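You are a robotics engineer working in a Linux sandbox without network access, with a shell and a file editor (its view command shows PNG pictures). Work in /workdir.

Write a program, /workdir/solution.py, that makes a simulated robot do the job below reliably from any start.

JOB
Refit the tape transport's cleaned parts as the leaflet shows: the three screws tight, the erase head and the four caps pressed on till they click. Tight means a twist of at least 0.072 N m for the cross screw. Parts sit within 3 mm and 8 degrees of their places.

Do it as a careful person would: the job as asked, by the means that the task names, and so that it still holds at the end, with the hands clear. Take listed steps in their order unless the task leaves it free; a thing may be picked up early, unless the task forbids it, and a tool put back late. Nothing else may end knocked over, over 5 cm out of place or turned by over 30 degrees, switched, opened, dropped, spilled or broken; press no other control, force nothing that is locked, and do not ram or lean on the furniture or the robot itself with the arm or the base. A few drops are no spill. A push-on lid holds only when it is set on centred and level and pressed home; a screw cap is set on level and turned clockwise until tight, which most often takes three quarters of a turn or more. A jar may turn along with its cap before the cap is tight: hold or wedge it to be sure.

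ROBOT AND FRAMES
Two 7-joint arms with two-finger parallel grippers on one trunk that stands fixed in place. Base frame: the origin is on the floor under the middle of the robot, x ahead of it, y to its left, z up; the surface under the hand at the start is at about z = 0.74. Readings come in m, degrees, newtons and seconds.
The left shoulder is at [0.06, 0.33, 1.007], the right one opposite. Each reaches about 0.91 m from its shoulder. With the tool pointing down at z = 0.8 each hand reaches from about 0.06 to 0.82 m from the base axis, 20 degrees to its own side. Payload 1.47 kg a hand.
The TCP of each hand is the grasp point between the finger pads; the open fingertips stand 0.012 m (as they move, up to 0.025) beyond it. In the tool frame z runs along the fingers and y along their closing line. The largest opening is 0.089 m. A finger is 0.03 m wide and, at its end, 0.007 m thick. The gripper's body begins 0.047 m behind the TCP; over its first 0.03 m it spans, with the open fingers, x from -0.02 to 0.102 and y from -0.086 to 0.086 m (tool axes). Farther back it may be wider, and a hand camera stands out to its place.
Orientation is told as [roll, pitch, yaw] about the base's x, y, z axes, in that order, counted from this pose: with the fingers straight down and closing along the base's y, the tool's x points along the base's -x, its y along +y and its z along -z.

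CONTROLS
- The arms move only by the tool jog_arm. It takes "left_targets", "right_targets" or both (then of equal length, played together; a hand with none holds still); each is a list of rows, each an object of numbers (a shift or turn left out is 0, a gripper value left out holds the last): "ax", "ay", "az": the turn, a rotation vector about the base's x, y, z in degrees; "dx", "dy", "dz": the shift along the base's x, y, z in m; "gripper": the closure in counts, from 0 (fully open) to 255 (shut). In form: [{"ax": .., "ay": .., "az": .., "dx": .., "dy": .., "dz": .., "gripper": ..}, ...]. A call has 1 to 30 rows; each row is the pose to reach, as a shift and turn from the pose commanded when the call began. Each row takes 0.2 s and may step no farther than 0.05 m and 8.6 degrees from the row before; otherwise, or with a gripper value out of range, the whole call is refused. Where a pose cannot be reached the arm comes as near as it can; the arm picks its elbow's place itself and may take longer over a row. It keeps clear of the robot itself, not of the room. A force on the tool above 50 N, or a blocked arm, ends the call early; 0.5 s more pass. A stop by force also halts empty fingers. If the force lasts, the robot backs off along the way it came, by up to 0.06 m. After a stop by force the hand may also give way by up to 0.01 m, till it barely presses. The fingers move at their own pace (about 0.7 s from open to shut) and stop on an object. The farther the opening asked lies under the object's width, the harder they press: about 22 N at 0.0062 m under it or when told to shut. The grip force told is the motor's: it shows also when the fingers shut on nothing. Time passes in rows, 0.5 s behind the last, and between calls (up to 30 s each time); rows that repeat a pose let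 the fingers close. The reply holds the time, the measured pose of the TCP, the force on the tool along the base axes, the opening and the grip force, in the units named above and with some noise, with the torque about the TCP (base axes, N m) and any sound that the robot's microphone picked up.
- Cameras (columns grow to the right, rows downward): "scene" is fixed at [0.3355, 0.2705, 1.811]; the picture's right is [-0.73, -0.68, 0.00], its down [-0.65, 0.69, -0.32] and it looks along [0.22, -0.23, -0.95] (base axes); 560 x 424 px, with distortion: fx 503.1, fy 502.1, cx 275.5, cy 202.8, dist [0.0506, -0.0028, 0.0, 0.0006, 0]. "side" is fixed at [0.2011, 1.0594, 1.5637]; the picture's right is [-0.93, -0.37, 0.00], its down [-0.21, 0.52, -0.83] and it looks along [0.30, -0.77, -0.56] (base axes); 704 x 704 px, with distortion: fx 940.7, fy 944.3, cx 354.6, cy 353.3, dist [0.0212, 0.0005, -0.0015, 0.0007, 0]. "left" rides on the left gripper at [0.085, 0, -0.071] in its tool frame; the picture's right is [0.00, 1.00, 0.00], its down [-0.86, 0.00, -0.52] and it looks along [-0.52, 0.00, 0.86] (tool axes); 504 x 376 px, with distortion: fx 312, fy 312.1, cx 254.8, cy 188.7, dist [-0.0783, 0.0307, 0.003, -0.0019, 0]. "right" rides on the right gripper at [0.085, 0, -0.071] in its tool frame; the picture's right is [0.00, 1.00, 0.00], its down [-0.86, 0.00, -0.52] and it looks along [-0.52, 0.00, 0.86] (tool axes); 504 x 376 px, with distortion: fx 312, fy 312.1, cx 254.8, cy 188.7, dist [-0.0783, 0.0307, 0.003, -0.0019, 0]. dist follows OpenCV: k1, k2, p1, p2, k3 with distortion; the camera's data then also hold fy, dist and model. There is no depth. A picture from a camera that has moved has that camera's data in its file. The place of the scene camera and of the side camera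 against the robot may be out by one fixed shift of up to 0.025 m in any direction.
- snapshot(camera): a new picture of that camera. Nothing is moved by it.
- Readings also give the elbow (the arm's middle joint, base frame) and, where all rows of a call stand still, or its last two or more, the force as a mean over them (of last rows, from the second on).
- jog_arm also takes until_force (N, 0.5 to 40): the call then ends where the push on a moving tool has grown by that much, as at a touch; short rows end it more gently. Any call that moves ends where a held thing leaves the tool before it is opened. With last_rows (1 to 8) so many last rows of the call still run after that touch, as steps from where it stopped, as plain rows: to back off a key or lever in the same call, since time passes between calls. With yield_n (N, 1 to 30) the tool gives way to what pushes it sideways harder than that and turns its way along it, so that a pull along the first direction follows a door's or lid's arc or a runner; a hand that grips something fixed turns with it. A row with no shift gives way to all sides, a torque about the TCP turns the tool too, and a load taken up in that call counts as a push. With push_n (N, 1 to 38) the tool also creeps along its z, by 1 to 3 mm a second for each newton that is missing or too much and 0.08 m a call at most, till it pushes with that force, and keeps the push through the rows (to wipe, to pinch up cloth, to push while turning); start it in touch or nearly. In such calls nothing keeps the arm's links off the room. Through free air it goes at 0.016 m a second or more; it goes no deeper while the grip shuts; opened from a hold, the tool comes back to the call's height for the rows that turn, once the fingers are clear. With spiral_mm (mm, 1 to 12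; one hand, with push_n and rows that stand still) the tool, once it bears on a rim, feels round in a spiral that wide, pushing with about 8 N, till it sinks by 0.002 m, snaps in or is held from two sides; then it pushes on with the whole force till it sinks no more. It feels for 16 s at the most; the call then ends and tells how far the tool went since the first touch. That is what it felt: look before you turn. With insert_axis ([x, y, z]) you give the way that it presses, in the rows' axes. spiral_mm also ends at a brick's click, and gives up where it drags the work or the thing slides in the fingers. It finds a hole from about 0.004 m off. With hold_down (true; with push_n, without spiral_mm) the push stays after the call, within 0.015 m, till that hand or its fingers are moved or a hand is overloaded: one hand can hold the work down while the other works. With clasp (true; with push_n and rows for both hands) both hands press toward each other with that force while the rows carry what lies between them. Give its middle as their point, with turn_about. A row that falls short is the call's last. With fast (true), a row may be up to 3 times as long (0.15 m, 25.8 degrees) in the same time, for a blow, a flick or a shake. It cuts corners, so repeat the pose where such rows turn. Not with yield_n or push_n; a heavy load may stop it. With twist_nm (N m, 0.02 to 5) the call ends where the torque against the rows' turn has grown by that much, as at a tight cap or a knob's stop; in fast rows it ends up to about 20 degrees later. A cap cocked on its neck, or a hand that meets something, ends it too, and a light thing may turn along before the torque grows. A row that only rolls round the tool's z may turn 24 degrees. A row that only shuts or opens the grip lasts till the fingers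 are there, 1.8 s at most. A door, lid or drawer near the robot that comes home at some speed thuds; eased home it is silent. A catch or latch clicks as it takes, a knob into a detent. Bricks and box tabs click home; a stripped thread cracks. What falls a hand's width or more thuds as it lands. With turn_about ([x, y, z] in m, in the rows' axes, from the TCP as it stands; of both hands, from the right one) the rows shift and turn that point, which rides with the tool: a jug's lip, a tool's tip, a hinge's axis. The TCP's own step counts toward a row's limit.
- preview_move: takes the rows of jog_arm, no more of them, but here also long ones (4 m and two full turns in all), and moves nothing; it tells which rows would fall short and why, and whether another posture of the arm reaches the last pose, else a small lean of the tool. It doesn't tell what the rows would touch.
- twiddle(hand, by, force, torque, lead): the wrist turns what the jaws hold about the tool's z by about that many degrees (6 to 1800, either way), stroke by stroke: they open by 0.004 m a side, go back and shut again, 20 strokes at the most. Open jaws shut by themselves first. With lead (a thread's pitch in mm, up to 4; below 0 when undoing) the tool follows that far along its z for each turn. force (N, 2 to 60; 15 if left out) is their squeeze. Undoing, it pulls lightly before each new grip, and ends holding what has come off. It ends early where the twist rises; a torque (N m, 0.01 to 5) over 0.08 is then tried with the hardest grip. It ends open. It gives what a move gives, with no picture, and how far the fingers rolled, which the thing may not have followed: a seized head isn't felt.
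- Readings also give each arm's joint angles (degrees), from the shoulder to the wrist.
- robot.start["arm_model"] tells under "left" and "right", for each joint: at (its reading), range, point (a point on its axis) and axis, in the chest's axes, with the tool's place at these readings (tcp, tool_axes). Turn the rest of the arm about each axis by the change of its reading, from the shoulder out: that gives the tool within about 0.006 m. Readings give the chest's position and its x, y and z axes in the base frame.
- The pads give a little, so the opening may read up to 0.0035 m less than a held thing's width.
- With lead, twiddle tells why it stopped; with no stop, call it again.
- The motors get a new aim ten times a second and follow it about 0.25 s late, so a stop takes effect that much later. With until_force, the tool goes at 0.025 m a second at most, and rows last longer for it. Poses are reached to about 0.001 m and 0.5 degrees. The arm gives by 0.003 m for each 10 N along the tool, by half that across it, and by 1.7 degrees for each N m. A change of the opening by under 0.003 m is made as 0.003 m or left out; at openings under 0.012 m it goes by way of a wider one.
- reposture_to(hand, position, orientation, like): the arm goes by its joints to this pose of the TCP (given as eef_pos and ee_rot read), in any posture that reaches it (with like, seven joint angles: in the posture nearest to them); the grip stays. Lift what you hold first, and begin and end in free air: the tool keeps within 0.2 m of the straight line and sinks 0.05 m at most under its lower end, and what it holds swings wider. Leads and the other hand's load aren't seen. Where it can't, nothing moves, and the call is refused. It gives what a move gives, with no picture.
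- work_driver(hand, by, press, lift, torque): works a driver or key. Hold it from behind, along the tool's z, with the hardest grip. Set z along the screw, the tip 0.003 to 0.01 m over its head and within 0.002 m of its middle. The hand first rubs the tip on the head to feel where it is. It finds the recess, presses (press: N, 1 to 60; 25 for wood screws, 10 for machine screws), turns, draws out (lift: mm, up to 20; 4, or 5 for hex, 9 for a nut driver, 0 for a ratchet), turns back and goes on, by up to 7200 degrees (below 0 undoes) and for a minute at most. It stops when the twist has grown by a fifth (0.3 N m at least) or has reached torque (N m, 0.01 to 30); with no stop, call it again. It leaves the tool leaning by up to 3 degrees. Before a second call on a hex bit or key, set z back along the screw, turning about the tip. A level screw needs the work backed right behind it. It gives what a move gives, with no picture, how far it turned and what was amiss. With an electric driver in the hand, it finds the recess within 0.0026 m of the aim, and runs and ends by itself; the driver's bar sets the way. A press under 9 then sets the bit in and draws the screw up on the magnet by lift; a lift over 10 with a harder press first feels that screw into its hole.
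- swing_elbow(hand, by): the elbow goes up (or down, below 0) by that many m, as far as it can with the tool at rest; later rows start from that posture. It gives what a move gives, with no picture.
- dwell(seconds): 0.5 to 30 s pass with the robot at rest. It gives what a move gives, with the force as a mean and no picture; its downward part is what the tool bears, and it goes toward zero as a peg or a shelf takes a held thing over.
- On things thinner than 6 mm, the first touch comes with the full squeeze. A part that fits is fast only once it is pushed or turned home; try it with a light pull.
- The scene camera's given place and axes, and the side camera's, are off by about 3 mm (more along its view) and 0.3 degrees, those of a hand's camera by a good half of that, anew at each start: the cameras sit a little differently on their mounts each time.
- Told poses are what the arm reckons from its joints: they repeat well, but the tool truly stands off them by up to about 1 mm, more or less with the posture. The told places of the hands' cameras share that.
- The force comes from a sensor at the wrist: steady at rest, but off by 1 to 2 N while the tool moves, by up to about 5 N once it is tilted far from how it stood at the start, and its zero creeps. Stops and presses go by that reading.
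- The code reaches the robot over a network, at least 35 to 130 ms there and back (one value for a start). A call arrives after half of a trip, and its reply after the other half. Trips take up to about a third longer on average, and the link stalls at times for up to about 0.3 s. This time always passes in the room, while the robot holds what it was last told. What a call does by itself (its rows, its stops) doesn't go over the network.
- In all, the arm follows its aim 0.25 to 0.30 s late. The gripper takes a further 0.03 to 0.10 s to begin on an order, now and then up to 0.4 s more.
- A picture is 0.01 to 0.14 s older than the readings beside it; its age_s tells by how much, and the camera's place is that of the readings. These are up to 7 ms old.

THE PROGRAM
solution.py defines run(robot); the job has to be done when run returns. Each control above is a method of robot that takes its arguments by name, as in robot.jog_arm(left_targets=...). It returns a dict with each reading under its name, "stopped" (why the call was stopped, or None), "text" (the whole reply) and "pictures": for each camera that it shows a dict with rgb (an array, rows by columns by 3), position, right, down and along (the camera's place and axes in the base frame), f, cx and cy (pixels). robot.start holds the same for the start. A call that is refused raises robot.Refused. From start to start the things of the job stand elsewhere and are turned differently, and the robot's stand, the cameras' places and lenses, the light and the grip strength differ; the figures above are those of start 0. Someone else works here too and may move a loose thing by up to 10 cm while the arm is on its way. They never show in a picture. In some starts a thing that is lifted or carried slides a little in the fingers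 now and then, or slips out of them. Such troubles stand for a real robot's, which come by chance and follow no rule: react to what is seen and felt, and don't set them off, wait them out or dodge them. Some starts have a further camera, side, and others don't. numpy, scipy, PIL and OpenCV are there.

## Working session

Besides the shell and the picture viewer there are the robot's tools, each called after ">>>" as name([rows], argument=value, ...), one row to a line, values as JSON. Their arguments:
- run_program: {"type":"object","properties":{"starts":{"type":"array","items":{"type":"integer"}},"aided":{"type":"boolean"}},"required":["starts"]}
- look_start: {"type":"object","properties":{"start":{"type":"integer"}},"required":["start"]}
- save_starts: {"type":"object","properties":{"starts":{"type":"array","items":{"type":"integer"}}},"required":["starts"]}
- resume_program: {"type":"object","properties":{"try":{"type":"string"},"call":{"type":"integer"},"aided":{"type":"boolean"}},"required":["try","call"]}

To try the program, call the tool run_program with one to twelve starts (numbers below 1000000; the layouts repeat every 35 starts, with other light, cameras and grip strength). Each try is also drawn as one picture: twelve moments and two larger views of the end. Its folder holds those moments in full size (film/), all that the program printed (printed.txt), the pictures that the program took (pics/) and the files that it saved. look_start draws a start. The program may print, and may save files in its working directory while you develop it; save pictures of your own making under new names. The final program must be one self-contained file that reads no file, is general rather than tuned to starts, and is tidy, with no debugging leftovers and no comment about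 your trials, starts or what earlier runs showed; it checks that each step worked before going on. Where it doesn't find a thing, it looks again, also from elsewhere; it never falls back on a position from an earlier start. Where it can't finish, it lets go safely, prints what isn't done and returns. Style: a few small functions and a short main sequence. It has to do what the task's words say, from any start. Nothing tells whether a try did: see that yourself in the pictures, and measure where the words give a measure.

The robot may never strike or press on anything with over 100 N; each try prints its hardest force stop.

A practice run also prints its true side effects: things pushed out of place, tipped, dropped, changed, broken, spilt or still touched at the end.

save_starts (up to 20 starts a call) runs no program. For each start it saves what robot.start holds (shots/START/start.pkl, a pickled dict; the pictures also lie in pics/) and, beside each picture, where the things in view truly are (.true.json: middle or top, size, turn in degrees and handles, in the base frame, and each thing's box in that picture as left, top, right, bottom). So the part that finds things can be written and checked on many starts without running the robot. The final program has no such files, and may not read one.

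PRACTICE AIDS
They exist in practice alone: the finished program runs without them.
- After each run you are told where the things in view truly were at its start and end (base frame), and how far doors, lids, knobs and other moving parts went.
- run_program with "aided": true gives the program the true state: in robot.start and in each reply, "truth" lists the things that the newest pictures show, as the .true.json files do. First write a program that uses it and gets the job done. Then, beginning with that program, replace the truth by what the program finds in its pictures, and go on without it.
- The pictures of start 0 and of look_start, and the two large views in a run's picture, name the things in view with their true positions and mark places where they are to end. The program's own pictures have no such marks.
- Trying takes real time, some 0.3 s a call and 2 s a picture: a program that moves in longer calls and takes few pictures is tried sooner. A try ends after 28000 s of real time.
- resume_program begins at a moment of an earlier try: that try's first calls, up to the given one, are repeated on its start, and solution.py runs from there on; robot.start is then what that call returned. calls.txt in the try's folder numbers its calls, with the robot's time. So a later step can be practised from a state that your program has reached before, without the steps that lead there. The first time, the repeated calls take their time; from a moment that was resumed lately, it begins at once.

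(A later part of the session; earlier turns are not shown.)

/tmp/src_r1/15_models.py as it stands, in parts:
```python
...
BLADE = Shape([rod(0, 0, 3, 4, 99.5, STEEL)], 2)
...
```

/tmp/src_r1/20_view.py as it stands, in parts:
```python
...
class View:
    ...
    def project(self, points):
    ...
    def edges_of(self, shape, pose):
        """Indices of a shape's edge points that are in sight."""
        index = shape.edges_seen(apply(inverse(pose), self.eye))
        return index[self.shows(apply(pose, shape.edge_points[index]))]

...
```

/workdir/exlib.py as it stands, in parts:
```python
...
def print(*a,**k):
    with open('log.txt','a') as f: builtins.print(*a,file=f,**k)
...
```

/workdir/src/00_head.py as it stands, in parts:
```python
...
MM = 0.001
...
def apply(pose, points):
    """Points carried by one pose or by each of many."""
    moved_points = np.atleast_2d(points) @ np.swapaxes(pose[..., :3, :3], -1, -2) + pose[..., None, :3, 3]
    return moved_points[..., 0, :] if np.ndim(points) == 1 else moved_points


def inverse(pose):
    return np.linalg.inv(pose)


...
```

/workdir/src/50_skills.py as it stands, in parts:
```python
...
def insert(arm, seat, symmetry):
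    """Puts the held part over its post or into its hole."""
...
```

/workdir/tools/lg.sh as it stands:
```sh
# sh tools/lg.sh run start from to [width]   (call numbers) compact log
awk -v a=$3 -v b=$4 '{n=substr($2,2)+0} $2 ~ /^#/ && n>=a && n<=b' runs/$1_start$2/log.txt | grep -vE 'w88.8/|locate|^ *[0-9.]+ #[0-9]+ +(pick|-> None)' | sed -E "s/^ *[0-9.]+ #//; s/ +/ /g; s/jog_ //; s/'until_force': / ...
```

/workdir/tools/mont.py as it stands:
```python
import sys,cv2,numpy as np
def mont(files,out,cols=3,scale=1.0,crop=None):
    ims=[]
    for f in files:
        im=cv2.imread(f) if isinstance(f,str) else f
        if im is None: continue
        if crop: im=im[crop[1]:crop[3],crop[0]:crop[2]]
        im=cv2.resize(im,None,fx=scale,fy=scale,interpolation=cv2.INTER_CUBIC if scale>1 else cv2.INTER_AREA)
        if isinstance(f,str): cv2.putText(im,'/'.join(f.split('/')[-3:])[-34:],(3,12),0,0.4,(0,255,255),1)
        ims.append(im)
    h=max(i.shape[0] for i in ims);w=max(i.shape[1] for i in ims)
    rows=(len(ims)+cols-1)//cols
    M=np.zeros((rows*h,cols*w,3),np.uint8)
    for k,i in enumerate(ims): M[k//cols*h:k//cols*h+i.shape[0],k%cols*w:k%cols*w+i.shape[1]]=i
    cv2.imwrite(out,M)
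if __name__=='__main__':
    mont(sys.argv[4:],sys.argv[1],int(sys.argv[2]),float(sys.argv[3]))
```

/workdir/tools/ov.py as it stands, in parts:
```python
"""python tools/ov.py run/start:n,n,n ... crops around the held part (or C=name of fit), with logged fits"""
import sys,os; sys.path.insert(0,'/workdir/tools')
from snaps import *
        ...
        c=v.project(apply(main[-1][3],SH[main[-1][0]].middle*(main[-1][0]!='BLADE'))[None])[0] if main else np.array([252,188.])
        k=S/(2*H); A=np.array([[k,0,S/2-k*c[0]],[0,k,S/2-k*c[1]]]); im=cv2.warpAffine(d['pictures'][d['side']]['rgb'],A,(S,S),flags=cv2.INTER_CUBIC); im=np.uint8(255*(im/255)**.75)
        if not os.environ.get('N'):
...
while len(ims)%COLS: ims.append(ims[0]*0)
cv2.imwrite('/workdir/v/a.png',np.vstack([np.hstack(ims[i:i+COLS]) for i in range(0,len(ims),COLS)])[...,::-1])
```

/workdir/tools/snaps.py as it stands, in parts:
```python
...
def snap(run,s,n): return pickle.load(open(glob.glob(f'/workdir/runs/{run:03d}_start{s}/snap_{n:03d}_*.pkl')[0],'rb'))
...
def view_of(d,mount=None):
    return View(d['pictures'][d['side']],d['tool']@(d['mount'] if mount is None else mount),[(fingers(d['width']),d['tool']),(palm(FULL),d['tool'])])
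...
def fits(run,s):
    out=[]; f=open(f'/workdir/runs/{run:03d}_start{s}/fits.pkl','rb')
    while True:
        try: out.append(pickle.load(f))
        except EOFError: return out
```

```bash
cd /workdir && cat tools/snaps.py tools/ov.py; cat > /tmp/tip.py <<'E'
import sys; sys.path.insert(0,'/workdir/tools')
from snaps import *
import cv2
tiles=[]
for run,st,n in (('028',12,29),('028',19,31),('028',0,None),('028',2,None)):
    F=[f for f in fits(run,st) if f[0]=='BLADE']
    for f in F:
        s=snap(run,st,f[1][0]); 
        if s['held'][1][2,3]<0.15: continue
        v=view_of(s); img=list(s['pictures'].values())[0]['rgb']
        tip=v.project(f[3][:3,3]); c=np.int32(tip); k=8; r=30
        crop=cv2.resize(img[c[1]-r:c[1]+r,c[0]-r:c[0]+r],None,fx=k,fy=k,interpolation=cv2.INTER_CUBIC)
        o=crop.copy()
        for z in (0,4):
            p=(v.project(apply(f[3],np.array([0,0,z*MM])))-(c-r)+.5)*k
            cv2.circle(o,tuple(np.int32(p)),3,(255,0,0),-1)
        idx=v.edges_of(BLADE,f[3])
        for p in (v.project(apply(f[3],BLADE.edge_points[idx]))-(c-r)+.5)*k: cv2.circle(o,tuple(np.int32(p)),1,(255,255,0),-1)
        tiles.append(np.vstack([crop,o])); print(st,f[1],(inverse(s['tool'])@f[3])[:3,3]*1e3)
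cv2.imwrite('/workdir/v/a.png',np.hstack(tiles[:4])[...,::-1])
E
python /tmp/tip.py
```

```text
import sys,glob,pickle
sys.path.insert(0,'/workdir/tools')
from dev import *
M=env(); globals().update({k:v for k,v in M.items() if k[0]!='_' and k not in('np','cv2','side','run')})
def snap(run,s,n): return pickle.load(open(glob.glob(f'/workdir/runs/{run:03d}_start{s}/snap_{n:03d}_*.pkl')[0],'rb'))
def nsnaps(run,s): return len(glob.glob(f'/workdir/runs/{run:03d}_start{s}/snap_*.pkl'))
def view_of(d,mount=None):
    return View(d['pictures'][d['side']],d['tool']@(d['mount'] if mount is None else mount),[(fingers(d['width']),d['tool']),(palm(FULL),d['tool'])])
def told(d):
    p=d['pictures'][d['side']]; P=shift(p['position']); P[:3,:3]=np.array([p['right'],p['down'],p['along']]).T; return P
def dd(a,b):
    d=difference(a,b); return np.r_[d[:3]*1e3,np.degrees(d[3:])].round(2)
KINDS={k.name:k for k in LOOSE_KINDS}; SEATS={s.name:s for s in [DRUM_SEAT,AUDIO_SEAT,*SCREW_SEATS,*LATER_SEATS]}
def bench_of(d):
    b=d['bench']; B=Bench(b['mat']); B.chassis=b['chassis']; B.loose=[Thing(KINDS[n],p) for n,p in b['loose']]; B.fitted={SEATS[n]:Thing(SEATS[n].kind,p) for n,p in b['fitted']}; return B
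def fits(run,s):
    out=[]; f=open(f'/workdir/runs/{run:03d}_start{s}/fits.pkl','rb')
    while True:
        try: out.append(pickle.load(f))
        except EOFError: return out
"""python tools/ov.py run/start:n,n,n ... crops around the held part (or C=name of fit), with logged fits"""
import sys,os; sys.path.insert(0,'/workdir/tools')
from snaps import *
S=int(os.environ.get('S',330)); H=int(os.environ.get('H',45)); COLS=int(os.environ.get('C',4)); ims=[]
SH={k.name:k.shape for k in LOOSE_KINDS}; SH.update(CHASSIS=CHASSIS,BLADE=BLADE)
for a in sys.argv[1:]:
    rs,ns=a.split(':'); run,s=map(int,rs.split('/')); F=fits(run,s)
    for n in map(int,ns.split(',')):
        d=snap(run,s,n); v=view_of(d); mine=[f for f in F if n in f[1]]; main=[f for f in mine if f[0]!='CHASSIS']
        c=v.project(apply(main[-1][3],SH[main[-1][0]].middle*(main[-1][0]!='BLADE'))[None])[0] if main else np.array([252,188.])
        k=S/(2*H); A=np.array([[k,0,S/2-k*c[0]],[0,k,S/2-k*c[1]]]); im=cv2.warpAffine(d['pictures'][d['side']]['rgb'],A,(S,S),flags=cv2.INTER_CUBIC); im=np.uint8(255*(im/255)**.75)
        if not os.environ.get('N'):
          for name,vs,g,p in mine:
            sh=SH[name]; px=v.project(apply(p,sh.edge_points[v.edges_of(sh,p)]))
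            for u in px@A[:,:2].T+A[:,2]: cv2.circle(im,tuple(np.int32(np.rint(u))),0 if k<3 else 1,(0,255,255) if name=='CHASSIS' else (255,0,0),-1)
          for name,p in d['bench']['fitted']:
            sh=SEATS[name].kind.shape; p=d['bench']['chassis']@p; px=v.project(apply(p,sh.edge_points[v.edges_of(sh,p)]))
            for u in px@A[:,:2].T+A[:,2]: cv2.circle(im,tuple(np.int32(np.rint(u))),0 if k<3 else 1,(0,255,0),-1)
        cv2.putText(im,f'{s}:{n}',(3,14),0,.5,(255,255,0),1); ims.append(im)
while len(ims)%COLS: ims.append(ims[0]*0)
cv2.imwrite('/workdir/v/a.png',np.vstack([np.hstack(ims[i:i+COLS]) for i in range(0,len(ims),COLS)])[...,::-1])Traceback (most recent call last):
  File "/tmp/tip.py", line 6, in <module>
    F=[f for f in fits(run,st) if f[0]=='BLADE']
                  ~~~~^^^^^^^^
  File "/workdir/tools/snaps.py", line 17, in fits
    out=[]; f=open(f'/workdir/runs/{run:03d}_start{s}/fits.pkl','rb')
                                   ^^^^^^^^^
ValueError: Unknown format code 'd' for object of type 'str'
```

```bash
cd /workdir && sed -i "s/(('028',12,29),('028',19,31),('028',0,None),('028',2,None))/((28,12,29),(28,19,31),(28,0,None),(28,2,None))/" /tmp/tip.py && python /tmp/tip.py; cat tools/dev.py
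```

```text
12 [29] [ -0.304   -2.2486 180.8695]
12 [30] [  0.6598   0.227  181.0991]
19 [31] [ -8.2084  -2.7438 181.1354]
import sys,glob,os; sys.path.insert(0,'/workdir/tools')
from ld import load,bgr,ortho,grid
from mont import mont
def use(*names):
    g={}
    for n in names: exec(compile(open(f'/workdir/src/{n}.py').read(),n,'exec'),g)
    return g
import numpy as np,cv2
np.set_printoptions(suppress=True,linewidth=200,precision=4)
def overlay(g,view,items,scale=4,box=None,gamma=.7,pad=14,size=None):
    pts=[]
    for shape,pose in items:
        i=shape.edges_seen(g['apply'](g['inverse'](pose),view.eye)); P=g['apply'](pose,shape.edge_points[i]); P=P[view.shows(P)]; pts.append(view.project(P))
    allp=np.vstack(pts)
    if box is None:
        if len(allp)==0: box=(0,0,504,376)
        else: box=(max(0,int(allp[:,0].min())-pad),max(0,int(allp[:,1].min())-pad),int(allp[:,0].max())+pad,int(allp[:,1].max())+pad)
    im=(255*(view.image[box[1]:box[3],box[0]:box[2],::-1]/255)**gamma).astype(np.uint8)
    if size: scale=size/max(im.shape[:2])
    im=cv2.resize(im,None,fx=scale,fy=scale,interpolation=cv2.INTER_CUBIC)
    for k,uv in enumerate(pts):
        for u,v in (uv-box[:2]+.5)*scale-.5: cv2.circle(im,(int(u*16),int(v*16)),12,[(255,0,255),(0,255,0),(255,255,0)][k%3],-1,cv2.LINE_AA,4)
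    return im
def toolpose(g,r,side):
    a,b,c=r[side+'_ee_rot']; return g['shift'](r[side+'_eef_pos'])@g['turn'](g['Z'],c)@g['turn'](g['Y'],b)@g['turn'](g['X'],a)@g['turn'](g['Y'],180)
def env():
    g={}
    for n in sorted(glob.glob('/workdir/src/*.py')): exec(compile(open(n).read(),n,'exec'),g)
    from scipy.spatial.transform import Rotation as Ro
    g['pp']=lambda p:(p[:3,3]*1e3).round(1).tolist()+Ro.from_matrix(p[:3,:3]).as_euler('xyz',degrees=True).round(1).tolist()
    return g
def view(g,p,*screens):
    r=p['r']; return g['View'](p,r['tool']@r['mount'],[(g['fingers'](r['width']),r['tool']),*screens])
def side(g,p,point,w=.02,h=.016,res=.00005,gamma=.7):
    "picture projected on the upright plane through a point that faces the camera"
    v=view(g,p); q=dict(p,position=v.eye,right=v.pose[:3,0],down=v.pose[:3,1],along=v.pose[:3,2])
    u=g['unit'](np.cross(point-v.eye,[0,0,1])); return grid(ortho(q,point,u,(0,0,1),w,h,res,gamma),w,h,res,.001)
```

View /workdir/v/a.png

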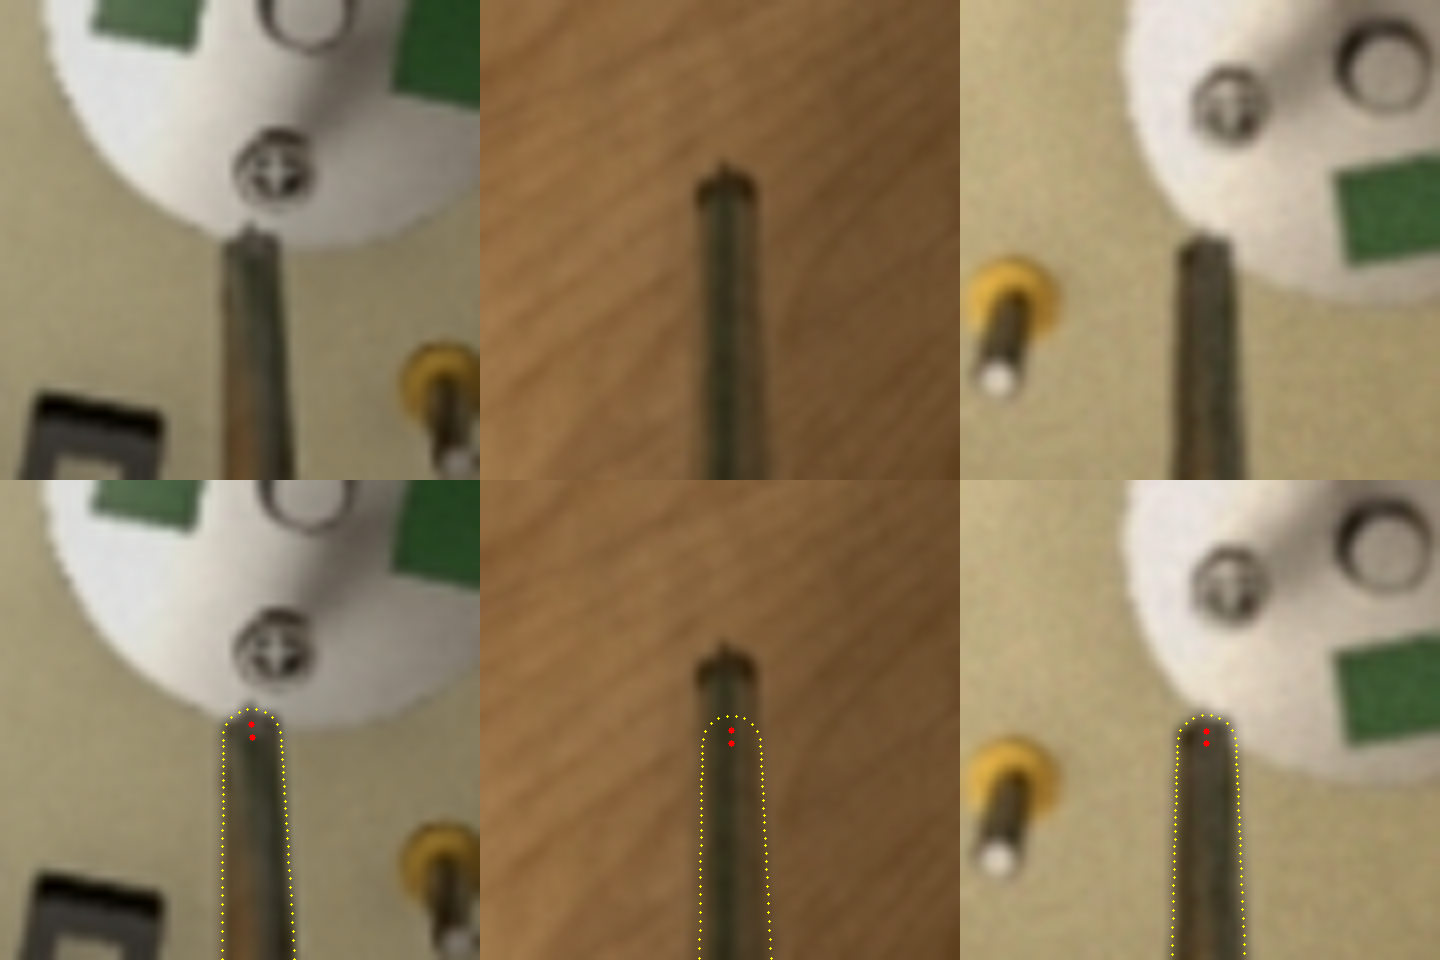

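```bash
cd /workdir && grep -n -B4 -A1 "left the tool" runs/02[68]_start*/log.txt | grep -v '!!' | cut -c1-250 | sed 's/runs\///'
```

```text
026_start3/log.txt-80-  304.3 #174    . R jog_ 10 {'until_force': 5} [736.0, -436.3, 779.0] F[-0.2, 0.3, 0.7] T[-0.07, 0.0, 0.03] w12.3/0.1 
026_start3/log.txt-81-  306.1 #175    . R jog_ 6 {'until_force': 3} [736.1, -436.1, 775.5] F[0.2, 0.0, 2.4] T[-0.09, 0.01, 0.03] w12.3/0.1 
026_start3/log.txt-82-  307.3 #176    . R jog_ 2 {} [736.1, -436.5, 775.3] F[-0.1, -0.5, 2.8] T[-0.1, 0.02, 0.03] w8.8/28.2 
026_start3/log.txt-83-  308.8 #177   lay_down R [605.2, -191.7, 750.0, -0.0, 82.5, -60.0]
026_start3/log.txt:84:  310.4 #178    . R jog_ 15 {} [691.0, -352.6, 807.0] F[-0.2, 0.2, 0.7] T[-0.07, -0.01, 0.02] w0.0/22.7 stopped in row 6 (right hand): the held thing left the tool; the commanded pose is now the measured one
026_start3/log.txt-86-  310.4 #178   recover .
--
028_start26/log.txt-68-  211.6 #115    . R jog_ 10 {'until_force': 5} [781.7, -232.5, 773.1] F[0.0, 0.1, -0.4] T[-0.01, -0.03, -0.01] w22.8/0.0 
028_start26/log.txt-69-  213.4 #116    . R jog_ 6 {'until_force': 3} [782.0, -232.5, 768.8] F[0.1, 0.0, -0.5] T[0.0, 0.01, 0.0] w22.8/0.1 
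028_start26/log.txt-70-  214.6 #117    . R jog_ 2 {} [782.0, -232.4, 768.8] F[0.2, 0.1, -0.4] T[0.0, 0.0, -0.01] w13.7/28.3 
028_start26/log.txt-71-  216.1 #118   lay_down R [442.7, -4.7, 746.9, -60.0, -90.0, 0.0]
028_start26/log.txt:72:  220.7 #119    . R jog_ 20 {} [433.2, 11.1, 850.5] F[0.6, -0.2, -0.7] T[0.05, 0.09, 0.01] w0.0/22.5 stopped in row 20 (right hand): the held thing left the tool; the commanded pose is now the measured one
028_start26/log.txt-74-  220.7 #119   recover .
--
028_start5/log.txt-130-  321.7 #198    . R jog_ 10 {'until_force': 5} [621.6, -219.2, 775.5] F[-0.6, 0.2, 0.1] T[-0.02, -0.07, -0.12] w17.7/0.0 
028_start5/log.txt-131-  323.5 #199    . R jog_ 6 {'until_force': 3} [621.6, -219.1, 771.4] F[-0.4, 0.0, 0.4] T[-0.03, -0.06, -0.13] w17.7/0.0 
028_start5/log.txt-132-  324.7 #200    . R jog_ 2 {} [621.6, -219.1, 771.5] F[-0.5, 0.1, 0.3] T[-0.03, -0.04, -0.09] w8.7/27.9 
028_start5/log.txt-133-  326.1 #201   insert R left drum screw [0.0, 0.0, 0.0, 0.0, 0.0, -45.0]
028_start5/log.txt:134:  328.6 #202    . R jog_ 30 {} [632.9, -194.7, 874.2] F[-0.4, 0.2, -0.1] T[-0.01, -0.03, -0.09] w0.0/22.7 heard: thud | stopped in row 10 (right hand): the held thing left the tool; the commanded pose is now the measured o
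028_start5/log.txt-136-  328.6 #202   recover .
--
028_start7/log.txt-31-  141.1 #69    pick <erase head [526.2, 181.9, 754.7, 90.0, 0.0, 120.2] [0.4, 2.63, 1.0]> L [558.0, 200.5, 775.2, -180.0, -60.0, -149.8] <erase head [0.6, 0.0, 42.2, 150.0, 0.0, -90.0] []> 0.0176 0.0266
028_start7/log.txt-32-  158.4 #74     . L jog_ 10 {'until_force': 5} [557.6, 200.6, 779.1] F[0.7, 0.0, -0.3] T[-0.01, 0.07, -0.03] w26.7/0.2 
028_start7/log.txt-33-  160.2 #75     . L jog_ 6 {'until_force': 3} [557.8, 200.6, 774.5] F[0.6, 0.1, -0.3] T[-0.02, 0.07, -0.02] w26.7/0.0 
028_start7/log.txt-34-  161.5 #76     . L jog_ 2 {} [557.9, 200.6, 774.6] F[0.6, 0.2, 0.0] T[-0.02, 0.05, 0.0] w18.1/28.1 
028_start7/log.txt:35:  162.9 #77     . L jog_ 4 {} [557.9, 200.5, 810.8] F[0.6, 0.2, -0.4] T[-0.03, 0.07, 0.0] w0.0/22.7 stopped in row 4 (left hand): the held thing left the tool; the commanded pose is now the measured one
028_start7/log.txt-37-  162.9 #77    recover .
```

```bash
cd /workdir && for s in 5 15; do echo == $s; awk '$3=="R"' runs/028_start$s/moves.txt | awk '{print}' | python -c "
import sys,re
prev=0
for l in sys.stdin:
    m=re.findall(r'\[([^]]*)\]',l); j=eval('['+m[1]+']'); 
    if abs(j[2])>12 or abs(prev)>12: print(l.split('[')[0], m[0],'|', m[1],'|', m[2])
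    prev=j[2]
" | head -24; done
```

```text
== 5
== 15
```

```bash
cd /workdir && head -3 runs/028_start5/moves.txt; cat > /tmp/j3.py <<'E'
import sys,re
for s in sys.argv[1:]:
    print('==',s); prev={'L':0,'R':0}; n=0
    for l in open(f'runs/028_start{s}/moves.txt'):
        m=re.findall(r'\[([^]]*)\]',l); j=eval('['+m[1]+']'); side=l.split()[2].upper()
        if abs(j[2]-prev[side])>7 and n<22: print(l.split('[')[0], m[0],'|', m[1],'|', m[2]); n+=1
        prev[side]=j[2]
E
python /tmp/j3.py 5 15 2 19
```

```text
4.0 1 l reposture_to 0 [560.4, 330.2, 1029.7, 180.0, 0.1, -0.1] [2.1, 4.3, -2.2, 101.6, 0.1, 74.3, -0.2] [0.0, 0.2, 0.1] 0.0887 6
5.2 2 l jog_arm 3 [560.2, 330.2, 1029.6, 180.0, 0.1, -0.1] [2.1, 4.2, -2.2, 101.6, 0.1, 74.2, -0.2] [0.0, 0.1, 0.2] 0.0887 8
7.2 4 l jog_arm 5 [549.8, 450.3, 1029.4, 180.0, 0.1, -0.1] [-5.6, 5.1, -8.6, 100.6, 0.7, 74.4, -14.5] [-0.2, 0.1, 0.3] 0.0887 15
== 5
98.8 61 l jog_arm 15  644.6, -67.4, 850.1, -179.9, -0.1, -0.1 | 30.6, 60.1, 8.8, 44.8, -8.0, 75.5, 36.9 | 0.1, 0.3, -0.6
132.6 84 l jog_arm 16  549.7, 450.8, 1029.8, 179.8, 0.1, -0.1 | -12.0, 5.1, -2.0, 100.5, 0.3, 74.5, -14.2 | -0.2, 0.7, 0.4
148.9 92 r jog_arm 20  586.4, -81.3, 849.8, 179.9, 7.2, 89.7 | 8.3, 33.0, 23.8, 93.5, -21.9, 61.2, -49.2 | 0.0, -0.1, -0.8
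159.6 99 r jog_arm 5  617.0, -117.2, 848.6, 179.9, -20.1, 79.9 | -14.3, 30.7, 34.1, 106.3, 2.4, 38.7, -67.0 | -0.1, -0.1, -0.5
177.7 111 r jog_arm 24  575.6, -312.9, 812.1, -179.8, -45.3, -53.6 | 71.9, 36.1, -61.8, 132.1, -40.9, 17.8, 111.3 | 0.3, -0.1, -0.5
192.5 117 r jog_arm 30  549.1, -88.4, 875.1, 170.7, 36.4, 132.3 | 64.9, 17.2, -30.7, 121.4, -45.2, 37.9, -64.0 | 0.5, -0.2, -0.6
206.3 126 r jog_arm 13  532.6, -118.2, 842.1, 179.8, -20.3, 100.0 | 23.6, 17.4, -6.3, 118.4, 31.4, 45.8, -104.8 | 0.0, -0.1, -0.5
213.6 132 r jog_arm 13  726.9, -114.5, 850.3, -179.8, -20.2, 40.1 | 32.9, 42.5, -22.1, 84.3, 35.1, 41.1, -45.5 | -0.1, 0.0, -0.6
241.9 150 r jog_arm 15  607.7, -196.6, 800.5, 180.0, -0.3, -60.0 | 54.8, 41.2, -48.1, 103.4, 37.6, 52.8, 49.9 | -0.1, 0.1, -0.3
250.0 155 r jog_arm 6  631.0, -156.5, 824.8, -179.7, -20.4, -60.2 | 68.3, 48.8, -56.1, 99.0, 24.6, 48.8, 68.5 | 0.1, 0.0, -0.2
253.0 158 r jog_arm 5  561.5, -196.5, 825.3, -179.9, -20.3, -60.1 | 81.0, 39.3, -63.7, 119.5, 22.6, 40.4, 67.0 | -0.2, -0.1, -0.2
257.8 161 r jog_arm 6  615.9, -206.3, 825.7, -179.8, -0.3, -56.7 | 52.9, 38.7, -48.1, 101.7, 34.3, 55.1, 47.5 | 0.0, 0.1, -0.4
275.2 172 r jog_arm 6  631.2, -156.0, 825.3, -179.8, -20.2, -59.9 | 67.8, 48.2, -55.3, 99.0, 23.8, 48.7, 68.6 | 0.1, -0.1, -0.4
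279.0 175 r jog_arm 5  562.4, -195.9, 826.0, -179.9, -20.2, -59.9 | 80.5, 38.7, -63.2, 119.4, 21.8, 40.3, 67.4 | 0.0, 0.0, -0.1
284.9 178 r jog_arm 6  613.6, -205.3, 824.8, -179.9, -0.4, -56.7 | 52.3, 37.8, -46.7, 102.3, 33.0, 54.3, 48.4 | -0.2, 0.0, -0.5
302.4 189 r jog_arm 6  631.3, -155.8, 824.9, 179.9, -20.5, -59.8 | 67.0, 47.5, -54.1, 98.8, 22.0, 48.6, 69.8 | -0.1, -0.2, -0.3
306.1 192 r jog_arm 5  562.0, -195.6, 825.9, 179.9, -20.4, -59.8 | 79.6, 37.7, -62.0, 119.4, 19.4, 40.1, 69.1 | -0.2, 0.0, -0.4
315.9 195 r jog_arm 30  611.3, -215.5, 825.8, -146.2, -42.8, 73.7 | -0.3, 50.8, -7.6, 74.0, 46.2, 93.0, -108.0 | -0.5, 0.3, -0.2
317.9 196 r jog_arm 7  621.3, -219.1, 825.6, 179.3, -67.7, 119.6 | -10.3, 65.8, 2.7, 55.4, 47.8, 106.0, -134.6 | -0.3, 0.2, -0.1
333.1 203 r jog_arm 19  585.7, -359.5, 930.8, -179.9, 0.2, 0.0 | 30.3, 15.6, -36.8, 107.0, 10.7, 61.1, -10.8 | -0.1, 0.2, -0.8
335.8 206 r jog_arm 4  585.6, -199.6, 930.5, 180.0, 0.1, -0.1 | 40.1, 17.5, -29.4, 103.3, 9.6, 61.8, 7.4 | -0.2, -0.4, -0.2
352.9 221 r jog_arm 5  549.8, -450.0, 1030.7, -179.8, -0.2, 0.2 | 15.9, 5.6, -31.3, 100.8, 3.2, 74.3, -16.3 | -0.5, 0.1, -0.5
== 15
91.9 47 r jog_arm 7  606.0, -251.8, 801.2, -179.9, -19.9, -39.9 | 26.7, 23.9, -16.0, 120.8, -22.0, 25.4, 71.6 | 0.3, 0.5, 0.2
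103.5 53 r jog_arm 27  655.4, -244.3, 810.7, -158.1, -41.0, 64.4 | -41.0, 56.2, 47.8, 88.7, 7.7, 57.4, -83.0 | 0.4, -0.6, 0.6
108.4 55 r jog_arm 14  519.8, 209.2, 849.0, 180.0, -20.0, 80.2 | 26.7, 46.2, 27.9, 81.1, -12.6, 40.2, -27.8 | 0.6, -0.6, 0.2
120.7 61 r jog_arm 16  549.7, -448.0, 1029.0, -179.9, -0.2, 0.2 | -18.5, 4.7, 5.0, 101.1, -0.2, 74.0, -13.6 | 0.2, 0.3, 0.4
126.0 64 l jog_arm 7  486.7, 242.1, 812.0, -179.8, 0.0, -5.9 | -2.3, 8.6, 13.9, 135.3, -3.9, 36.4, 8.7 | 0.5, 0.0, 0.4
200.4 111 l jog_arm 8  504.1, 219.3, 825.2, 179.8, -20.2, -79.9 | -48.9, 14.8, 56.9, 136.3, 13.9, 30.5, -85.1 | 0.2, -0.1, 0.2
203.7 114 l jog_arm 5  425.8, 205.1, 800.0, 180.0, -20.1, -80.1 | -69.9, 4.0, 83.5, 150.9, 36.4, 24.8, -99.4 | 0.3, -0.5, 0.3
211.4 117 l jog_arm 13  471.6, 184.1, 812.3, 180.0, 7.8, -16.8 | -22.4, 17.3, 42.7, 127.1, -15.0, 48.9, 13.8 | 0.2, -0.1, 0.0
270.4 150 l jog_arm 9  438.3, 203.6, 799.9, -179.8, 7.5, -60.0 | -27.0, 11.0, 47.1, 137.6, -19.6, 42.3, -24.6 | 0.2, 0.0, 0.1
279.9 155 l jog_arm 12  406.1, 234.1, 799.9, -179.9, -20.1, -99.9 | -50.8, -0.5, 58.3, 149.5, 35.6, 37.0, -122.2 | 0.0, -0.1, 0.1
283.0 158 l jog_arm 5  485.1, 219.9, 799.7, -180.0, -20.1, -99.9 | -42.4, 18.4, 49.7, 134.7, 10.7, 35.1, -102.8 | 0.0, 0.0, 0.0
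290.9 161 l jog_arm 17  550.5, 449.9, 1030.5, -179.9, -0.1, 0.1 | -44.4, 5.8, 32.4, 100.6, -3.3, 74.4, -11.1 | 0.7, 0.0, 0.2
293.7 163 l reposture_to 0  550.0, 450.3, 1029.8, 180.0, 0.1, 0.1 | -14.4, 5.0, 0.7, 100.6, -0.1, 74.5, -13.7 | 0.1, 0.3, 0.1
298.8 164 r jog_arm 21  447.6, 186.1, 802.0, 179.8, -45.2, 120.3 | 10.9, 50.5, 39.5, 94.4, 24.9, 38.9, -102.3 | -0.5, -0.4, 0.7
313.1 170 r jog_arm 27  509.5, -35.6, 874.8, 180.0, 44.9, -29.5 | 13.7, 42.2, 7.6, 77.6, 27.8, 91.9, 43.2 | -1.3, -0.4, 0.4
331.3 181 r jog_arm 10  496.4, 22.1, 837.3, -179.7, -20.3, -39.7 | 55.1, 25.5, -11.0, 107.9, -21.4, 46.9, 99.6 | 0.5, 0.5, -0.1
338.5 187 r jog_arm 11  550.5, -449.8, 1030.1, -179.8, -0.3, 0.3 | 24.8, 6.2, -40.9, 100.9, 4.6, 74.2, -17.4 | 0.5, 0.0, 0.3
341.5 189 r reposture_to 0  550.3, -450.4, 1030.2, 179.8, 0.1, 0.1 | -11.9, 5.1, -1.9, 100.4, -0.1, 74.5, -13.8 | 0.0, 0.0, 0.3
362.7 202 l jog_arm 10  649.6, 83.3, 875.1, -179.8, 0.0, -29.6 | 13.2, 38.8, 13.5, 78.2, -9.6, 64.1, -1.5 | 0.0, 0.1, 0.1
404.5 220 l jog_arm 14  568.9, 250.4, 849.8, -179.7, -20.4, -81.2 | -32.6, 18.5, 36.8, 121.4, 14.1, 40.1, -89.4 | -0.1, -0.2, 0.5
415.6 228 l jog_arm 13  612.9, 231.2, 813.8, 180.0, 0.1, 3.6 | 7.8, 28.2, 2.6, 105.4, -1.6, 46.6, 14.8 | 0.4, 0.1, -0.1
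426.8 234 l jog_arm 10  532.2, 83.5, 875.0, 179.7, 0.3, -29.0 | 15.9, 18.2, 12.6, 109.8, -4.6, 52.8, 1.7 | -0.3, -0.2, 0.0
== 2
3.7 1 l reposture_to 0  560.1, 330.8, 1029.8, 179.8, 0.1, -0.1 | 10.8, 4.3, -11.4, 101.6, 1.1, 74.4, -0.9 | 0.2, 0.0, -0.1
15.5 9 l jog_arm 6  583.6, 233.9, 930.0, -179.9, 0.2, 0.1 | 15.9, 13.9, -6.0, 105.7, 1.6, 60.7, 9.4 | 0.0, -0.2, -0.6
95.4 55 l jog_arm 16  703.4, 218.0, 811.0, -179.9, 30.0, 105.2 | 0.0, 40.8, 3.1, 89.8, 38.0, 46.5, 81.5 | 0.6, -0.8, 0.3
123.7 70 l jog_arm 17  549.3, 450.7, 1030.1, -179.9, -0.1, -0.1 | -6.9, 4.8, -7.3, 100.9, 0.6, 74.2, -14.4 | 0.1, 0.7, -0.1
133.8 78 r jog_arm 10  622.8, -368.9, 850.1, -179.8, -20.1, -60.2 | 9.2, 20.6, -9.2, 114.5, -23.7, 37.4, 79.1 | -0.4, 0.1, -0.7
142.5 84 r jog_arm 7  607.3, -418.4, 811.6, 180.0, 0.3, -45.6 | -11.2, 27.3, 2.1, 107.2, -1.1, 45.8, 37.2 | 0.4, 0.2, -0.4
156.1 90 r jog_arm 24  526.3, -193.5, 824.9, -180.0, 0.1, 119.8 | -19.0, 18.1, 36.3, 123.5, -15.8, 42.8, -92.1 | -0.2, 0.0, -0.2
166.8 95 r jog_arm 15  550.7, -449.0, 1029.9, -179.9, 0.0, 0.1 | -29.7, 5.3, 16.9, 100.5, -1.6, 74.5, -12.6 | -0.1, 0.0, -0.6
171.9 97 l jog_arm 16  518.0, -153.4, 799.5, -179.9, -19.8, -20.2 | 41.5, 39.4, 7.7, 95.6, -28.0, 30.2, 49.0 | 0.3, -0.3, -0.2
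181.5 103 l jog_arm 18  549.7, 450.6, 1030.1, 179.9, -0.1, 0.0 | -4.6, 5.0, -9.8, 100.7, 1.0, 74.3, -14.6 | 0.8, 0.0, -0.3
187.5 105 r jog_arm 17  520.6, -181.5, 807.2, 179.4, -67.6, -62.3 | 16.1, 40.6, 31.2, 112.1, -77.4, 93.9, 153.5 | -0.8, -0.2, -0.4
202.2 111 r jog_arm 30  687.8, -110.8, 874.5, 174.8, 18.0, 92.0 | -1.3, 57.6, 52.2, 62.4, -59.8, 86.5, -46.1 | -0.3, 0.1, -0.6
219.6 123 r jog_arm 8  661.5, -141.0, 851.8, 179.9, -19.9, 79.8 | -38.0, 60.5, 70.1, 92.4, -45.7, 55.9, -42.0 | 0.1, 0.0, -0.1
226.9 129 r jog_arm 9  567.6, -471.0, 807.9, 179.8, -20.1, 80.0 | -82.9, 61.0, 73.4, 108.4, -44.7, 59.4, -73.2 | 0.0, 0.5, -0.2
236.6 135 r jog_arm 24  538.4, -364.8, 815.6, -180.0, 3.0, -87.8 | -50.4, 21.7, 46.4, 124.6, -18.8, 42.2, 95.9 | -0.4, -0.1, -0.8
247.6 141 r jog_arm 10  538.8, -364.8, 869.5, 180.0, 3.1, -87.6 | -54.4, 14.5, 51.0, 122.4, -10.8, 49.3, 90.5 | -0.1, 0.4, -0.7
253.3 145 r jog_arm 4  581.9, -410.0, 929.6, 179.9, 0.0, -0.1 | -64.1, 25.6, 63.9, 106.1, -25.5, 64.4, 9.1 | -0.1, -0.3, -0.4
258.5 151 r jog_arm 3  706.9, -249.3, 912.4, -179.9, -21.7, -0.0 | -35.4, 35.7, 52.0, 99.0, -46.1, 42.6, 36.3 | -0.5, 0.6, -0.1
267.1 160 r jog_arm 6  550.6, -448.3, 1029.5, 179.9, -0.2, 0.0 | -81.4, 15.7, 76.2, 100.5, -15.8, 75.9, -1.9 | -0.4, 0.3, -0.1
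270.6 162 r reposture_to 0  549.4, -450.3, 1029.5, 180.0, -0.1, -0.1 | -15.2, 4.9, 1.5, 100.9, -0.2, 74.2, -13.6 | -0.2, 0.0, -0.6
272.4 163 l jog_arm 6  582.3, 229.3, 929.6, -179.8, -0.1, 0.2 | 9.7, 13.6, 1.4, 106.2, -0.6, 60.2, 11.5 | 0.6, -0.2, 0.0
282.5 172 l jog_arm 3  707.5, -90.5, 913.1, 180.0, -22.2, 0.2 | 36.0, 56.1, 0.9, 47.8, -16.1, 59.0, 42.7 | 0.3, -0.2, -0.3
== 19
98.8 55 l jog_arm 11  622.5, 411.0, 800.4, -179.8, 0.0, 60.1 | -0.6, 31.0, -8.5, 103.8, 6.0, 45.9, 48.0 | -0.4, 0.6, 0.2
113.4 61 l jog_arm 25  522.8, -42.8, 850.0, -180.0, 0.2, -100.0 | 17.8, 33.4, 25.8, 94.3, -16.9, 56.3, -50.6 | -0.4, 0.2, -0.8
133.8 71 l jog_arm 3  489.0, -8.7, 847.5, 180.0, -19.9, -100.2 | -4.5, 23.8, 39.9, 117.5, 5.9, 36.4, -72.9 | 0.2, 0.5, 0.1
141.7 77 l jog_arm 15  550.1, 449.3, 1029.5, 179.9, -0.5, 0.1 | -22.1, 4.7, 8.6, 101.2, -0.5, 73.7, -13.2 | -0.4, 0.4, -0.2
164.1 91 r jog_arm 15  431.7, 30.3, 874.3, -179.8, 0.4, 0.2 | 23.6, 16.2, 21.7, 113.7, -7.1, 51.6, 48.8 | 0.2, 0.2, -0.4
174.0 96 r jog_arm 11  393.2, 17.0, 825.1, -179.7, -19.4, -39.7 | 44.0, 15.3, 9.3, 123.9, -31.1, 46.1, 115.4 | 0.5, 1.1, -0.6
184.3 102 r jog_arm 16  550.4, -450.6, 1030.2, -179.8, 0.3, 0.3 | 1.1, 5.6, -15.8, 100.1, 1.7, 74.9, -15.4 | 0.5, 0.6, 0.1
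189.2 104 l jog_arm 11  432.6, 29.5, 803.2, 179.9, -0.4, -0.8 | 10.8, 18.2, 28.4, 126.2, -14.2, 38.2, 48.4 | -0.1, 0.4, -0.2
200.9 110 l jog_arm 9  566.3, 242.5, 799.3, 179.9, -0.4, 60.0 | -1.5, 22.4, 11.9, 118.1, -7.5, 39.9, 75.3 | -0.3, 0.4, 0.0
208.8 115 l jog_arm 4  521.5, 245.9, 800.2, 179.9, -20.4, 60.1 | 14.2, 14.3, 1.8, 131.4, -37.0, 34.9, 106.8 | -0.2, 0.4, -0.1
216.9 121 l jog_arm 9  560.3, 228.9, 807.4, 179.8, -67.9, 61.5 | 43.8, 35.3, -9.5, 115.0, -69.3, 70.1, 147.5 | -0.5, 0.4, -0.3
232.1 127 l jog_arm 30  506.3, 1.9, 875.3, -167.1, 21.1, -98.5 | 28.5, 24.2, 19.1, 103.5, -37.2, 61.7, -34.3 | -0.5, 0.4, 0.1
234.3 128 l jog_arm 8  492.2, -59.7, 875.1, 179.8, 14.3, -144.6 | 22.7, 28.4, 28.6, 98.8, -32.6, 58.8, -78.4 | 0.2, 0.6, -0.1
251.8 137 l jog_arm 5  501.7, -0.9, 851.4, 179.8, -20.0, -139.8 | -2.9, 34.0, 39.4, 99.7, -2.1, 59.1, -106.2 | 0.0, 0.5, -0.2
263.4 143 l jog_arm 20  549.7, 450.6, 1030.5, 179.9, 0.0, 0.0 | -18.7, 5.0, 5.1, 100.6, -0.3, 74.5, -13.6 | -0.2, 0.5, 0.4
274.3 151 r jog_arm 12  534.6, -315.9, 813.3, -179.9, 3.3, -89.9 | 18.2, 15.0, -17.8, 126.7, 12.4, 39.5, 81.3 | 0.2, 0.6, -0.3
285.4 157 r jog_arm 8  480.0, -30.1, 969.0, 180.0, 30.2, -89.9 | 29.2, 0.4, -2.8, 122.3, 36.6, 49.1, 93.9 | -0.5, -0.3, -0.8
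289.4 160 l jog_arm 9  480.1, 83.7, 1018.8, 120.1, 0.1, 0.3 | -5.8, -4.6, 13.6, 128.9, 69.0, 68.0, -28.0 | 0.0, 0.6, -0.1
303.0 166 r jog_arm 16  549.5, -450.6, 1029.8, 179.9, 0.4, 0.3 | 8.0, 5.7, -23.0, 100.2, 2.1, 74.9, -15.8 | 0.0, 0.7, 0.0
309.1 168 l jog_arm 21  567.3, -41.4, 1017.4, 180.0, 0.0, 103.9 | 31.3, 33.3, 8.0, 63.0, -4.4, 84.0, 142.3 | -0.2, 0.6, -0.6
327.4 179 l jog_arm 12  507.8, -42.1, 989.3, -178.7, 0.4, -170.5 | 1.8, 27.8, 49.0, 86.5, -21.0, 74.2, -117.7 | 0.9, -3.0, 4.3
331.6 181 l jog_arm 12  507.4, -39.5, 993.4, 177.9, 1.0, 99.5 | 33.2, 19.2, 8.1, 88.6, -3.9, 70.3, 141.6 | -0.4, 0.4, -1.1
```

```bash
cd /workdir && for s in 0 12 2 19 3 7 6 15 26 31 5 1; do echo "== $s"; grep -E " refit |-> \((L|R),|!!|FAILED" runs/028_start$s/log.txt | sed -E 's/^ *[0-9.]+ //; s/ +/ /g; s/, /,/g; s/\.0([],])/\1/g; s/-0([],])/0\1/g; s/<[a-z -]+ \[/</; s/\] \[\]>/>/' | awk '/refit/{if(n>1)print buf; buf=$0; n=0; next}{buf=buf"\n   "substr($0,1,170); n++} END{if(n>1)print buf}' ; done 2>&1 | grep -v TimeUp | head -120
```

```text
== 0
#73 refit . left drum screw
   #81 !! OutOfReach no hand can get at the screw 
   #88 !! OutOfReach no hand can get at the screw 
   #127 !! Trouble no hand can get at the screw 
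   #127 STEP FAILED Trouble(OutOfReach('no hand can get at the screw'))
   #127 -> (R,[0,0,0]) 
#149 refit . erase head
   #155 -> (R,[783.8,-404.1,776.7,-180,-15,-70.6],<-35.4,0,19.4,0,75,0>,0.0136,0.0226,[448.2,-14.3,748.8,-120,90,0]) cpu 8
   #173 -> (R,[429.6,19.5,767.4,180,-67.5,-60.1],<-2.4,0,42.9,180,-22.5,180>,0.0136,0.0226,erase head) 
#314 refit . take-up washer
   #320 -> (L,[612.9,190.2,778.2,180,0,-11.9],<0,0,23.4,180,0,180>,0.022,0.031,take-up washer) 
   #329 !! Trouble the left arm has no free way 
   #341 -> (L,[609.9,239.4,773.2,-180,0,-14.6],<0,0,25.4,180,0,180>,0.022,0.031,take-up washer) 
   #347 !! Trouble the fingers did not find the thrust washer 
   #386 !! Trouble the fingers did not find the thrust washer 
   #386 STEP FAILED Trouble(Trouble('the fingers did not find the thrust washer'))
#416 refit . take-up reel
   #422 -> (L,[734.6,245,782.8,180,0,-53.3],<0,0,35,180,0,180>,0.0191,0.0281,take-up reel) 
== 12
#75 refit . left drum screw
   #81 -> (R,[581.2,-197.3,775,180,0,52.9],<17.5,0,25.1,180,-82.5,180>,0.0084,0.0174,[434.8,8.3,742.1,0,82.5,-120]) 
   #100 -> (L,[417.6,-20.6,763.4,180,-67.5,58.1],<-7.4,0,38,180,-15,180>,0.0084,0.0174,left drum screw) 
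   #122 -> (L,[0,0,0]) 
#252 refit . erase head
   #258 -> (R,[611,-174.4,775.5,180,-7.5,70.1],<22.8,0,24,97.5,0,-90>,0.0176,0.0266,[444.3,-8.3,746.8,90,0,-120]) cpu 11
   #275 -> (R,[412.5,10.6,767.4,180,-60,-30.7],<0.6,0,42.2,150,0,-90>,0.0176,0.0266,erase head) 
== 2
#77 refit . left drum screw
   #83 -> (R,[607.2,-419.2,775.1,180,0,-45.8],<-17.5,0,25.1,180,82.5,180>,0.0084,0.0174,[534.8,-208.3,750,0,82.5,120]) 
   #102 -> (R,[520,-181,771.4,-180,-67.5,-62.8],<-7.4,0,38,180,-15,180>,0.0084,0.0174,left drum screw) 
   #128 -> (R,[0,0,0]) 
   #140 !! Trouble the fingers did not find the screwdriver 
   #194 !! Trouble the fingers did not find the screwdriver 
   #247 !! Trouble the fingers did not find the screwdriver 
   #300 !! Trouble the fingers did not find the screwdriver 
   #339 !! Trouble the fingers did not find the screwdriver 
   #339 STEP FAILED Trouble(Trouble('the fingers did not find the screwdriver'))
#339 refit . erase head
   #347 !! OutOfReach no hand can get at the erase head 
   #354 !! OutOfReach no hand can get at the erase head 
   #393 !! Trouble no hand can get at the erase head 
   #393 STEP FAILED Trouble(OutOfReach('no hand can get at the erase head'))
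#448 refit . right guide
   #454 -> (R,[496.6,192,775.6,180,-7.5,57],<1.6,0,6.1,0,-7.5,0>,0.016,0.025,right guide) 
== 19
#76 refit . left drum screw
   #84 -> (R,[588.6,-360.7,775.1,180,0,2.6],<17.5,0,25.1,180,-82.5,180>,0.0084,0.0174,[449.6,30,742.1,0,82.5,180]) 
   #101 -> (L,[432.1,29.9,767.1,180,0,-0.7],<17.5,0,25.1,180,-82.5,180>,0.0084,0.0174,[574.8,258.3,750,0,82.5,-120]) 
   #120 -> (L,[560,229.4,771.3,-180,-67.5,61.3],<-7.4,0,38,180,-15,180>,0.0084,0.0174,left drum screw) 
   #142 -> (L,[0,0,0]) 
== 3
#98 refit . erase head
   #106 -> (R,[656.3,-386.1,775.5,-180,7.5,106.3],<22.8,0,18,82.5,0,-90>,0.0176,0.0266,[454.3,48.3,746.8,90,0,-60]) cpu 9
   #123 -> (L,[423.5,30.8,767.5,-180,-60,30.4],<0.6,0,42.2,150,0,-90>,0.0176,0.0266,erase head) 
#184 refit . middle guide
   #190 -> (L,[502.1,324.2,774.1,180,0,3.7],<0,0,26,180,0,180>,0.016,0.025,middle guide) 
   #210 -> (L,[657,17.3,809.8,-179.8,-7.6,-30.2],<1.6,0,6.1,0,-7.5,0>,0.016,0.025,middle guide) 
#234 refit . right guide
   #240 -> (L,[464.5,-8.7,772.9,-180,-7.5,-26.8],<-2.5,0,32.8,180,7.5,180>,0.016,0.025,right guide) 
   #259 -> (L,[724.5,78.6,813,179.9,-7.6,-23],<1.6,0,9.1,0,-7.5,0>,0.016,0.025,right guide) 
#355 refit . take-up reel
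   #408 -> (L,[681,204.8,785.4,-180,-7.5,-11.5],<-2.2,0,37.9,180,7.5,180>,0.0191,0.0281,take-up reel) 
== 7
#46 refit . erase head
   #52 -> (R,[751.4,-439.7,779.4,-180,-15,-52.9],<-23.4,0,19.4,-75,0,-90>,0.0176,0.0266,[525.7,181.8,754.7,90,0,120]) cpu 8
   #69 -> (L,[558,200.5,775.2,-180,-60,-149.8],<0.6,0,42.2,150,0,-90>,0.0176,0.0266,erase head) 
   #77 !! Trouble the left arm stopped: stopped in row 4 (left hand): the held thing left the tool; the commanded pose is now the measured one 
   #122 -> (L,[557,201,775.3,-180,-60,-149.5],<0.6,0,42.2,150,0,-90>,0.0176,0.0266,erase head) 
#138 refit . left guide
   #144 -> (R,[453.4,56.1,770.1,180,-52.5,-13.1],<-0.4,0,36.2,180,-37.5,180>,0.016,0.025,left guide) 
   #165 -> (R,[675,-87.3,808.2,-179.9,0.1,22.4],<0,0,26,180,0,180>,0.016,0.025,left guide) 
   #186 !! Trouble the left guide sits askew 
   #186 STEP FAILED Trouble('the left guide sits askew')
#211 refit . right guide
   #217 -> (R,[500,-141.6,773.8,-180,0,27.3],<0,0,26,180,0,180>,0.016,0.025,right guide) 
   #243 -> (R,[725.3,-259.8,807.8,179.9,0.1,8],<0,0,26,180,0,180>,0.016,0.025,right guide) 
#313 refit . supply reel
   #319 -> (L,[700.4,31.3,785.6,180,-7.5,-25.6],<-2.2,0,37.9,180,7.5,180>,0.0191,0.0281,supply reel) 
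   #344 -> (R,[615.9,-101.9,819,-180,0,21.9],<0,0,35,180,0,180>,0.0191,0.0281,supply reel) 
== 6
#46 refit . erase head
   #52 -> (R,[778.9,-188.4,775.3,180,-22.5,80.5],<-35,0,16.5,-67.5,0,-90>,0.0176,0.0266,[660,-223.5,754.7,90,0,0]) cpu 8
   #69 -> (R,[660.4,-259.9,775.1,180,-60,89.4],<0.6,0,42.2,150,0,-90>,0.0176,0.0266,erase head) 
#144 refit . right guide
   #150 -> (R,[494.1,51.7,775.8,-180,7.5,40.3],<-1.6,0,6.1,0,7.5,0>,0.016,0.025,right guide) 
   #172 -> (R,[479.1,-216.7,811.6,179.9,7.4,8.1],<1.6,0,29.9,180,-7.5,180>,0.016,0.025,right guide) cpu 3
#230 refit . take-up washer
   #236 -> (L,[613.1,90.2,778.1,-180,0,-2.2],<0,0,23.4,180,0,180>,0.022,0.031,take-up washer) 
   #264 -> (R,[490.2,-98.9,806.7,-180,7.5,21],<0.3,0,25.3,180,-7.5,180>,0.022,0.031,take-up washer) 
#289 refit . supply reel
   #295 -> (L,[738,100.6,785.6,180,-7.5,-39.2],<-2.2,0,37.9,180,7.5,180>,0.0191,0.0281,supply reel) 
== 15
#46 refit . erase head
   #52 -> (R,[655.5,-258.7,775.3,-180,-60,99.2],<0.6,0,42.2,150,0,-90>,0.0176,0.0266,erase head) 
   #53 !! Trouble the right arm stopped: stopped in row 24 (right hand): the arm was blocked (forearm on something outside); the commanded pose is now the measured one 
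   #54 !! Trouble the right arm stopped: stopped in row 3 (right hand): the arm was blocked; the commanded pose is now the measured one 
   #54 STEP FAILED Trouble('the right arm stopped: stopped in row 3 (right hand): the arm was blocked; the commanded pose is now the measured one')
#54 refit . left guide
   #60 -> (L,[486,242.1,775.8,-180,0,-6.1],<0,0,6,0,0,0>,0.016,0.025,left guide) 
   #86 -> (L,[664,24.7,807.8,179.9,0,-22.6],<0,0,26,180,0,180>,0.016,0.025,left guide) 
#137 refit . right guide
   #143 -> (L,[464.5,315.1,768.5,180,7.5,-7],<18.8,0,18.5,0,-82.5,0>,0.016,0.025,[434.5,209.5,748,60,90,0]) cpu 7
   #160 -> (R,[449.7,184.6,766.8,180,-45,120],<6.4,0,33.4,180,-45,180>,0.016,0.025,right guide) 
#337 refit . idler wheel
   #343 -> (L,[634,522.1,766.9,180,0,12.6],<0,0,27.6,180,0,180>,0.032,0.041,idler wheel) 
== 26
#104 refit . idler cap
   #112 -> (R,[782.1,-232.5,769.2,180,-7.5,7.3],<-21.4,0,19.8,0,82.5,0>,0.0137,0.0227,[442.7,-4.7,746.9,-120,90,0]) cpu 5
   #119 !! Trouble the right arm stopped: stopped in row 20 (right hand): the held thing left the tool; the commanded pose is now the measured one 
   #166 !! OutOfReach no hand can get at the retaining cap 
   #205 !! Trouble no hand can get at the retaining cap 
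   #205 STEP FAILED Trouble(OutOfReach('no hand can get at the retaining cap'))
#205 refit . pinch cap
   #213 -> (R,[787,-399,766.8,180,-60,-60.6],<-7.7,0,18.6,0,-60,0>,0.0137,0.0227,[442.5,4.4,750.3,180,67.5,60]) cpu 7
   #230 -> (R,[427.3,13.8,766,-180,-67.5,-30.2],<-8.4,0,29.8,180,-22.5,180>,0.0137,0.0227,pinch cap) 
   #277 !! Trouble the pinch cap does not go in 
   #290 -> (R,[789.3,-58.2,770.1,-180,-30,72.9],<-9.5,0,16.7,0,-30,0>,0.0137,0.0227,[440,-50,751,180,0,0]) cpu 10
   #307 -> (L,[449.2,-57,767.1,-180,0,-39.2],<-12,0,16.1,0,0,0>,0.0137,0.0227,[532.5,285.6,758.2,180,67.5,-60]) cpu 3
   #326 -> (L,[524.4,299,775.7,180,-60,-60.3],<-7.2,0,29.3,180,-30,180>,0.0137,0.0227,pinch cap) 
```

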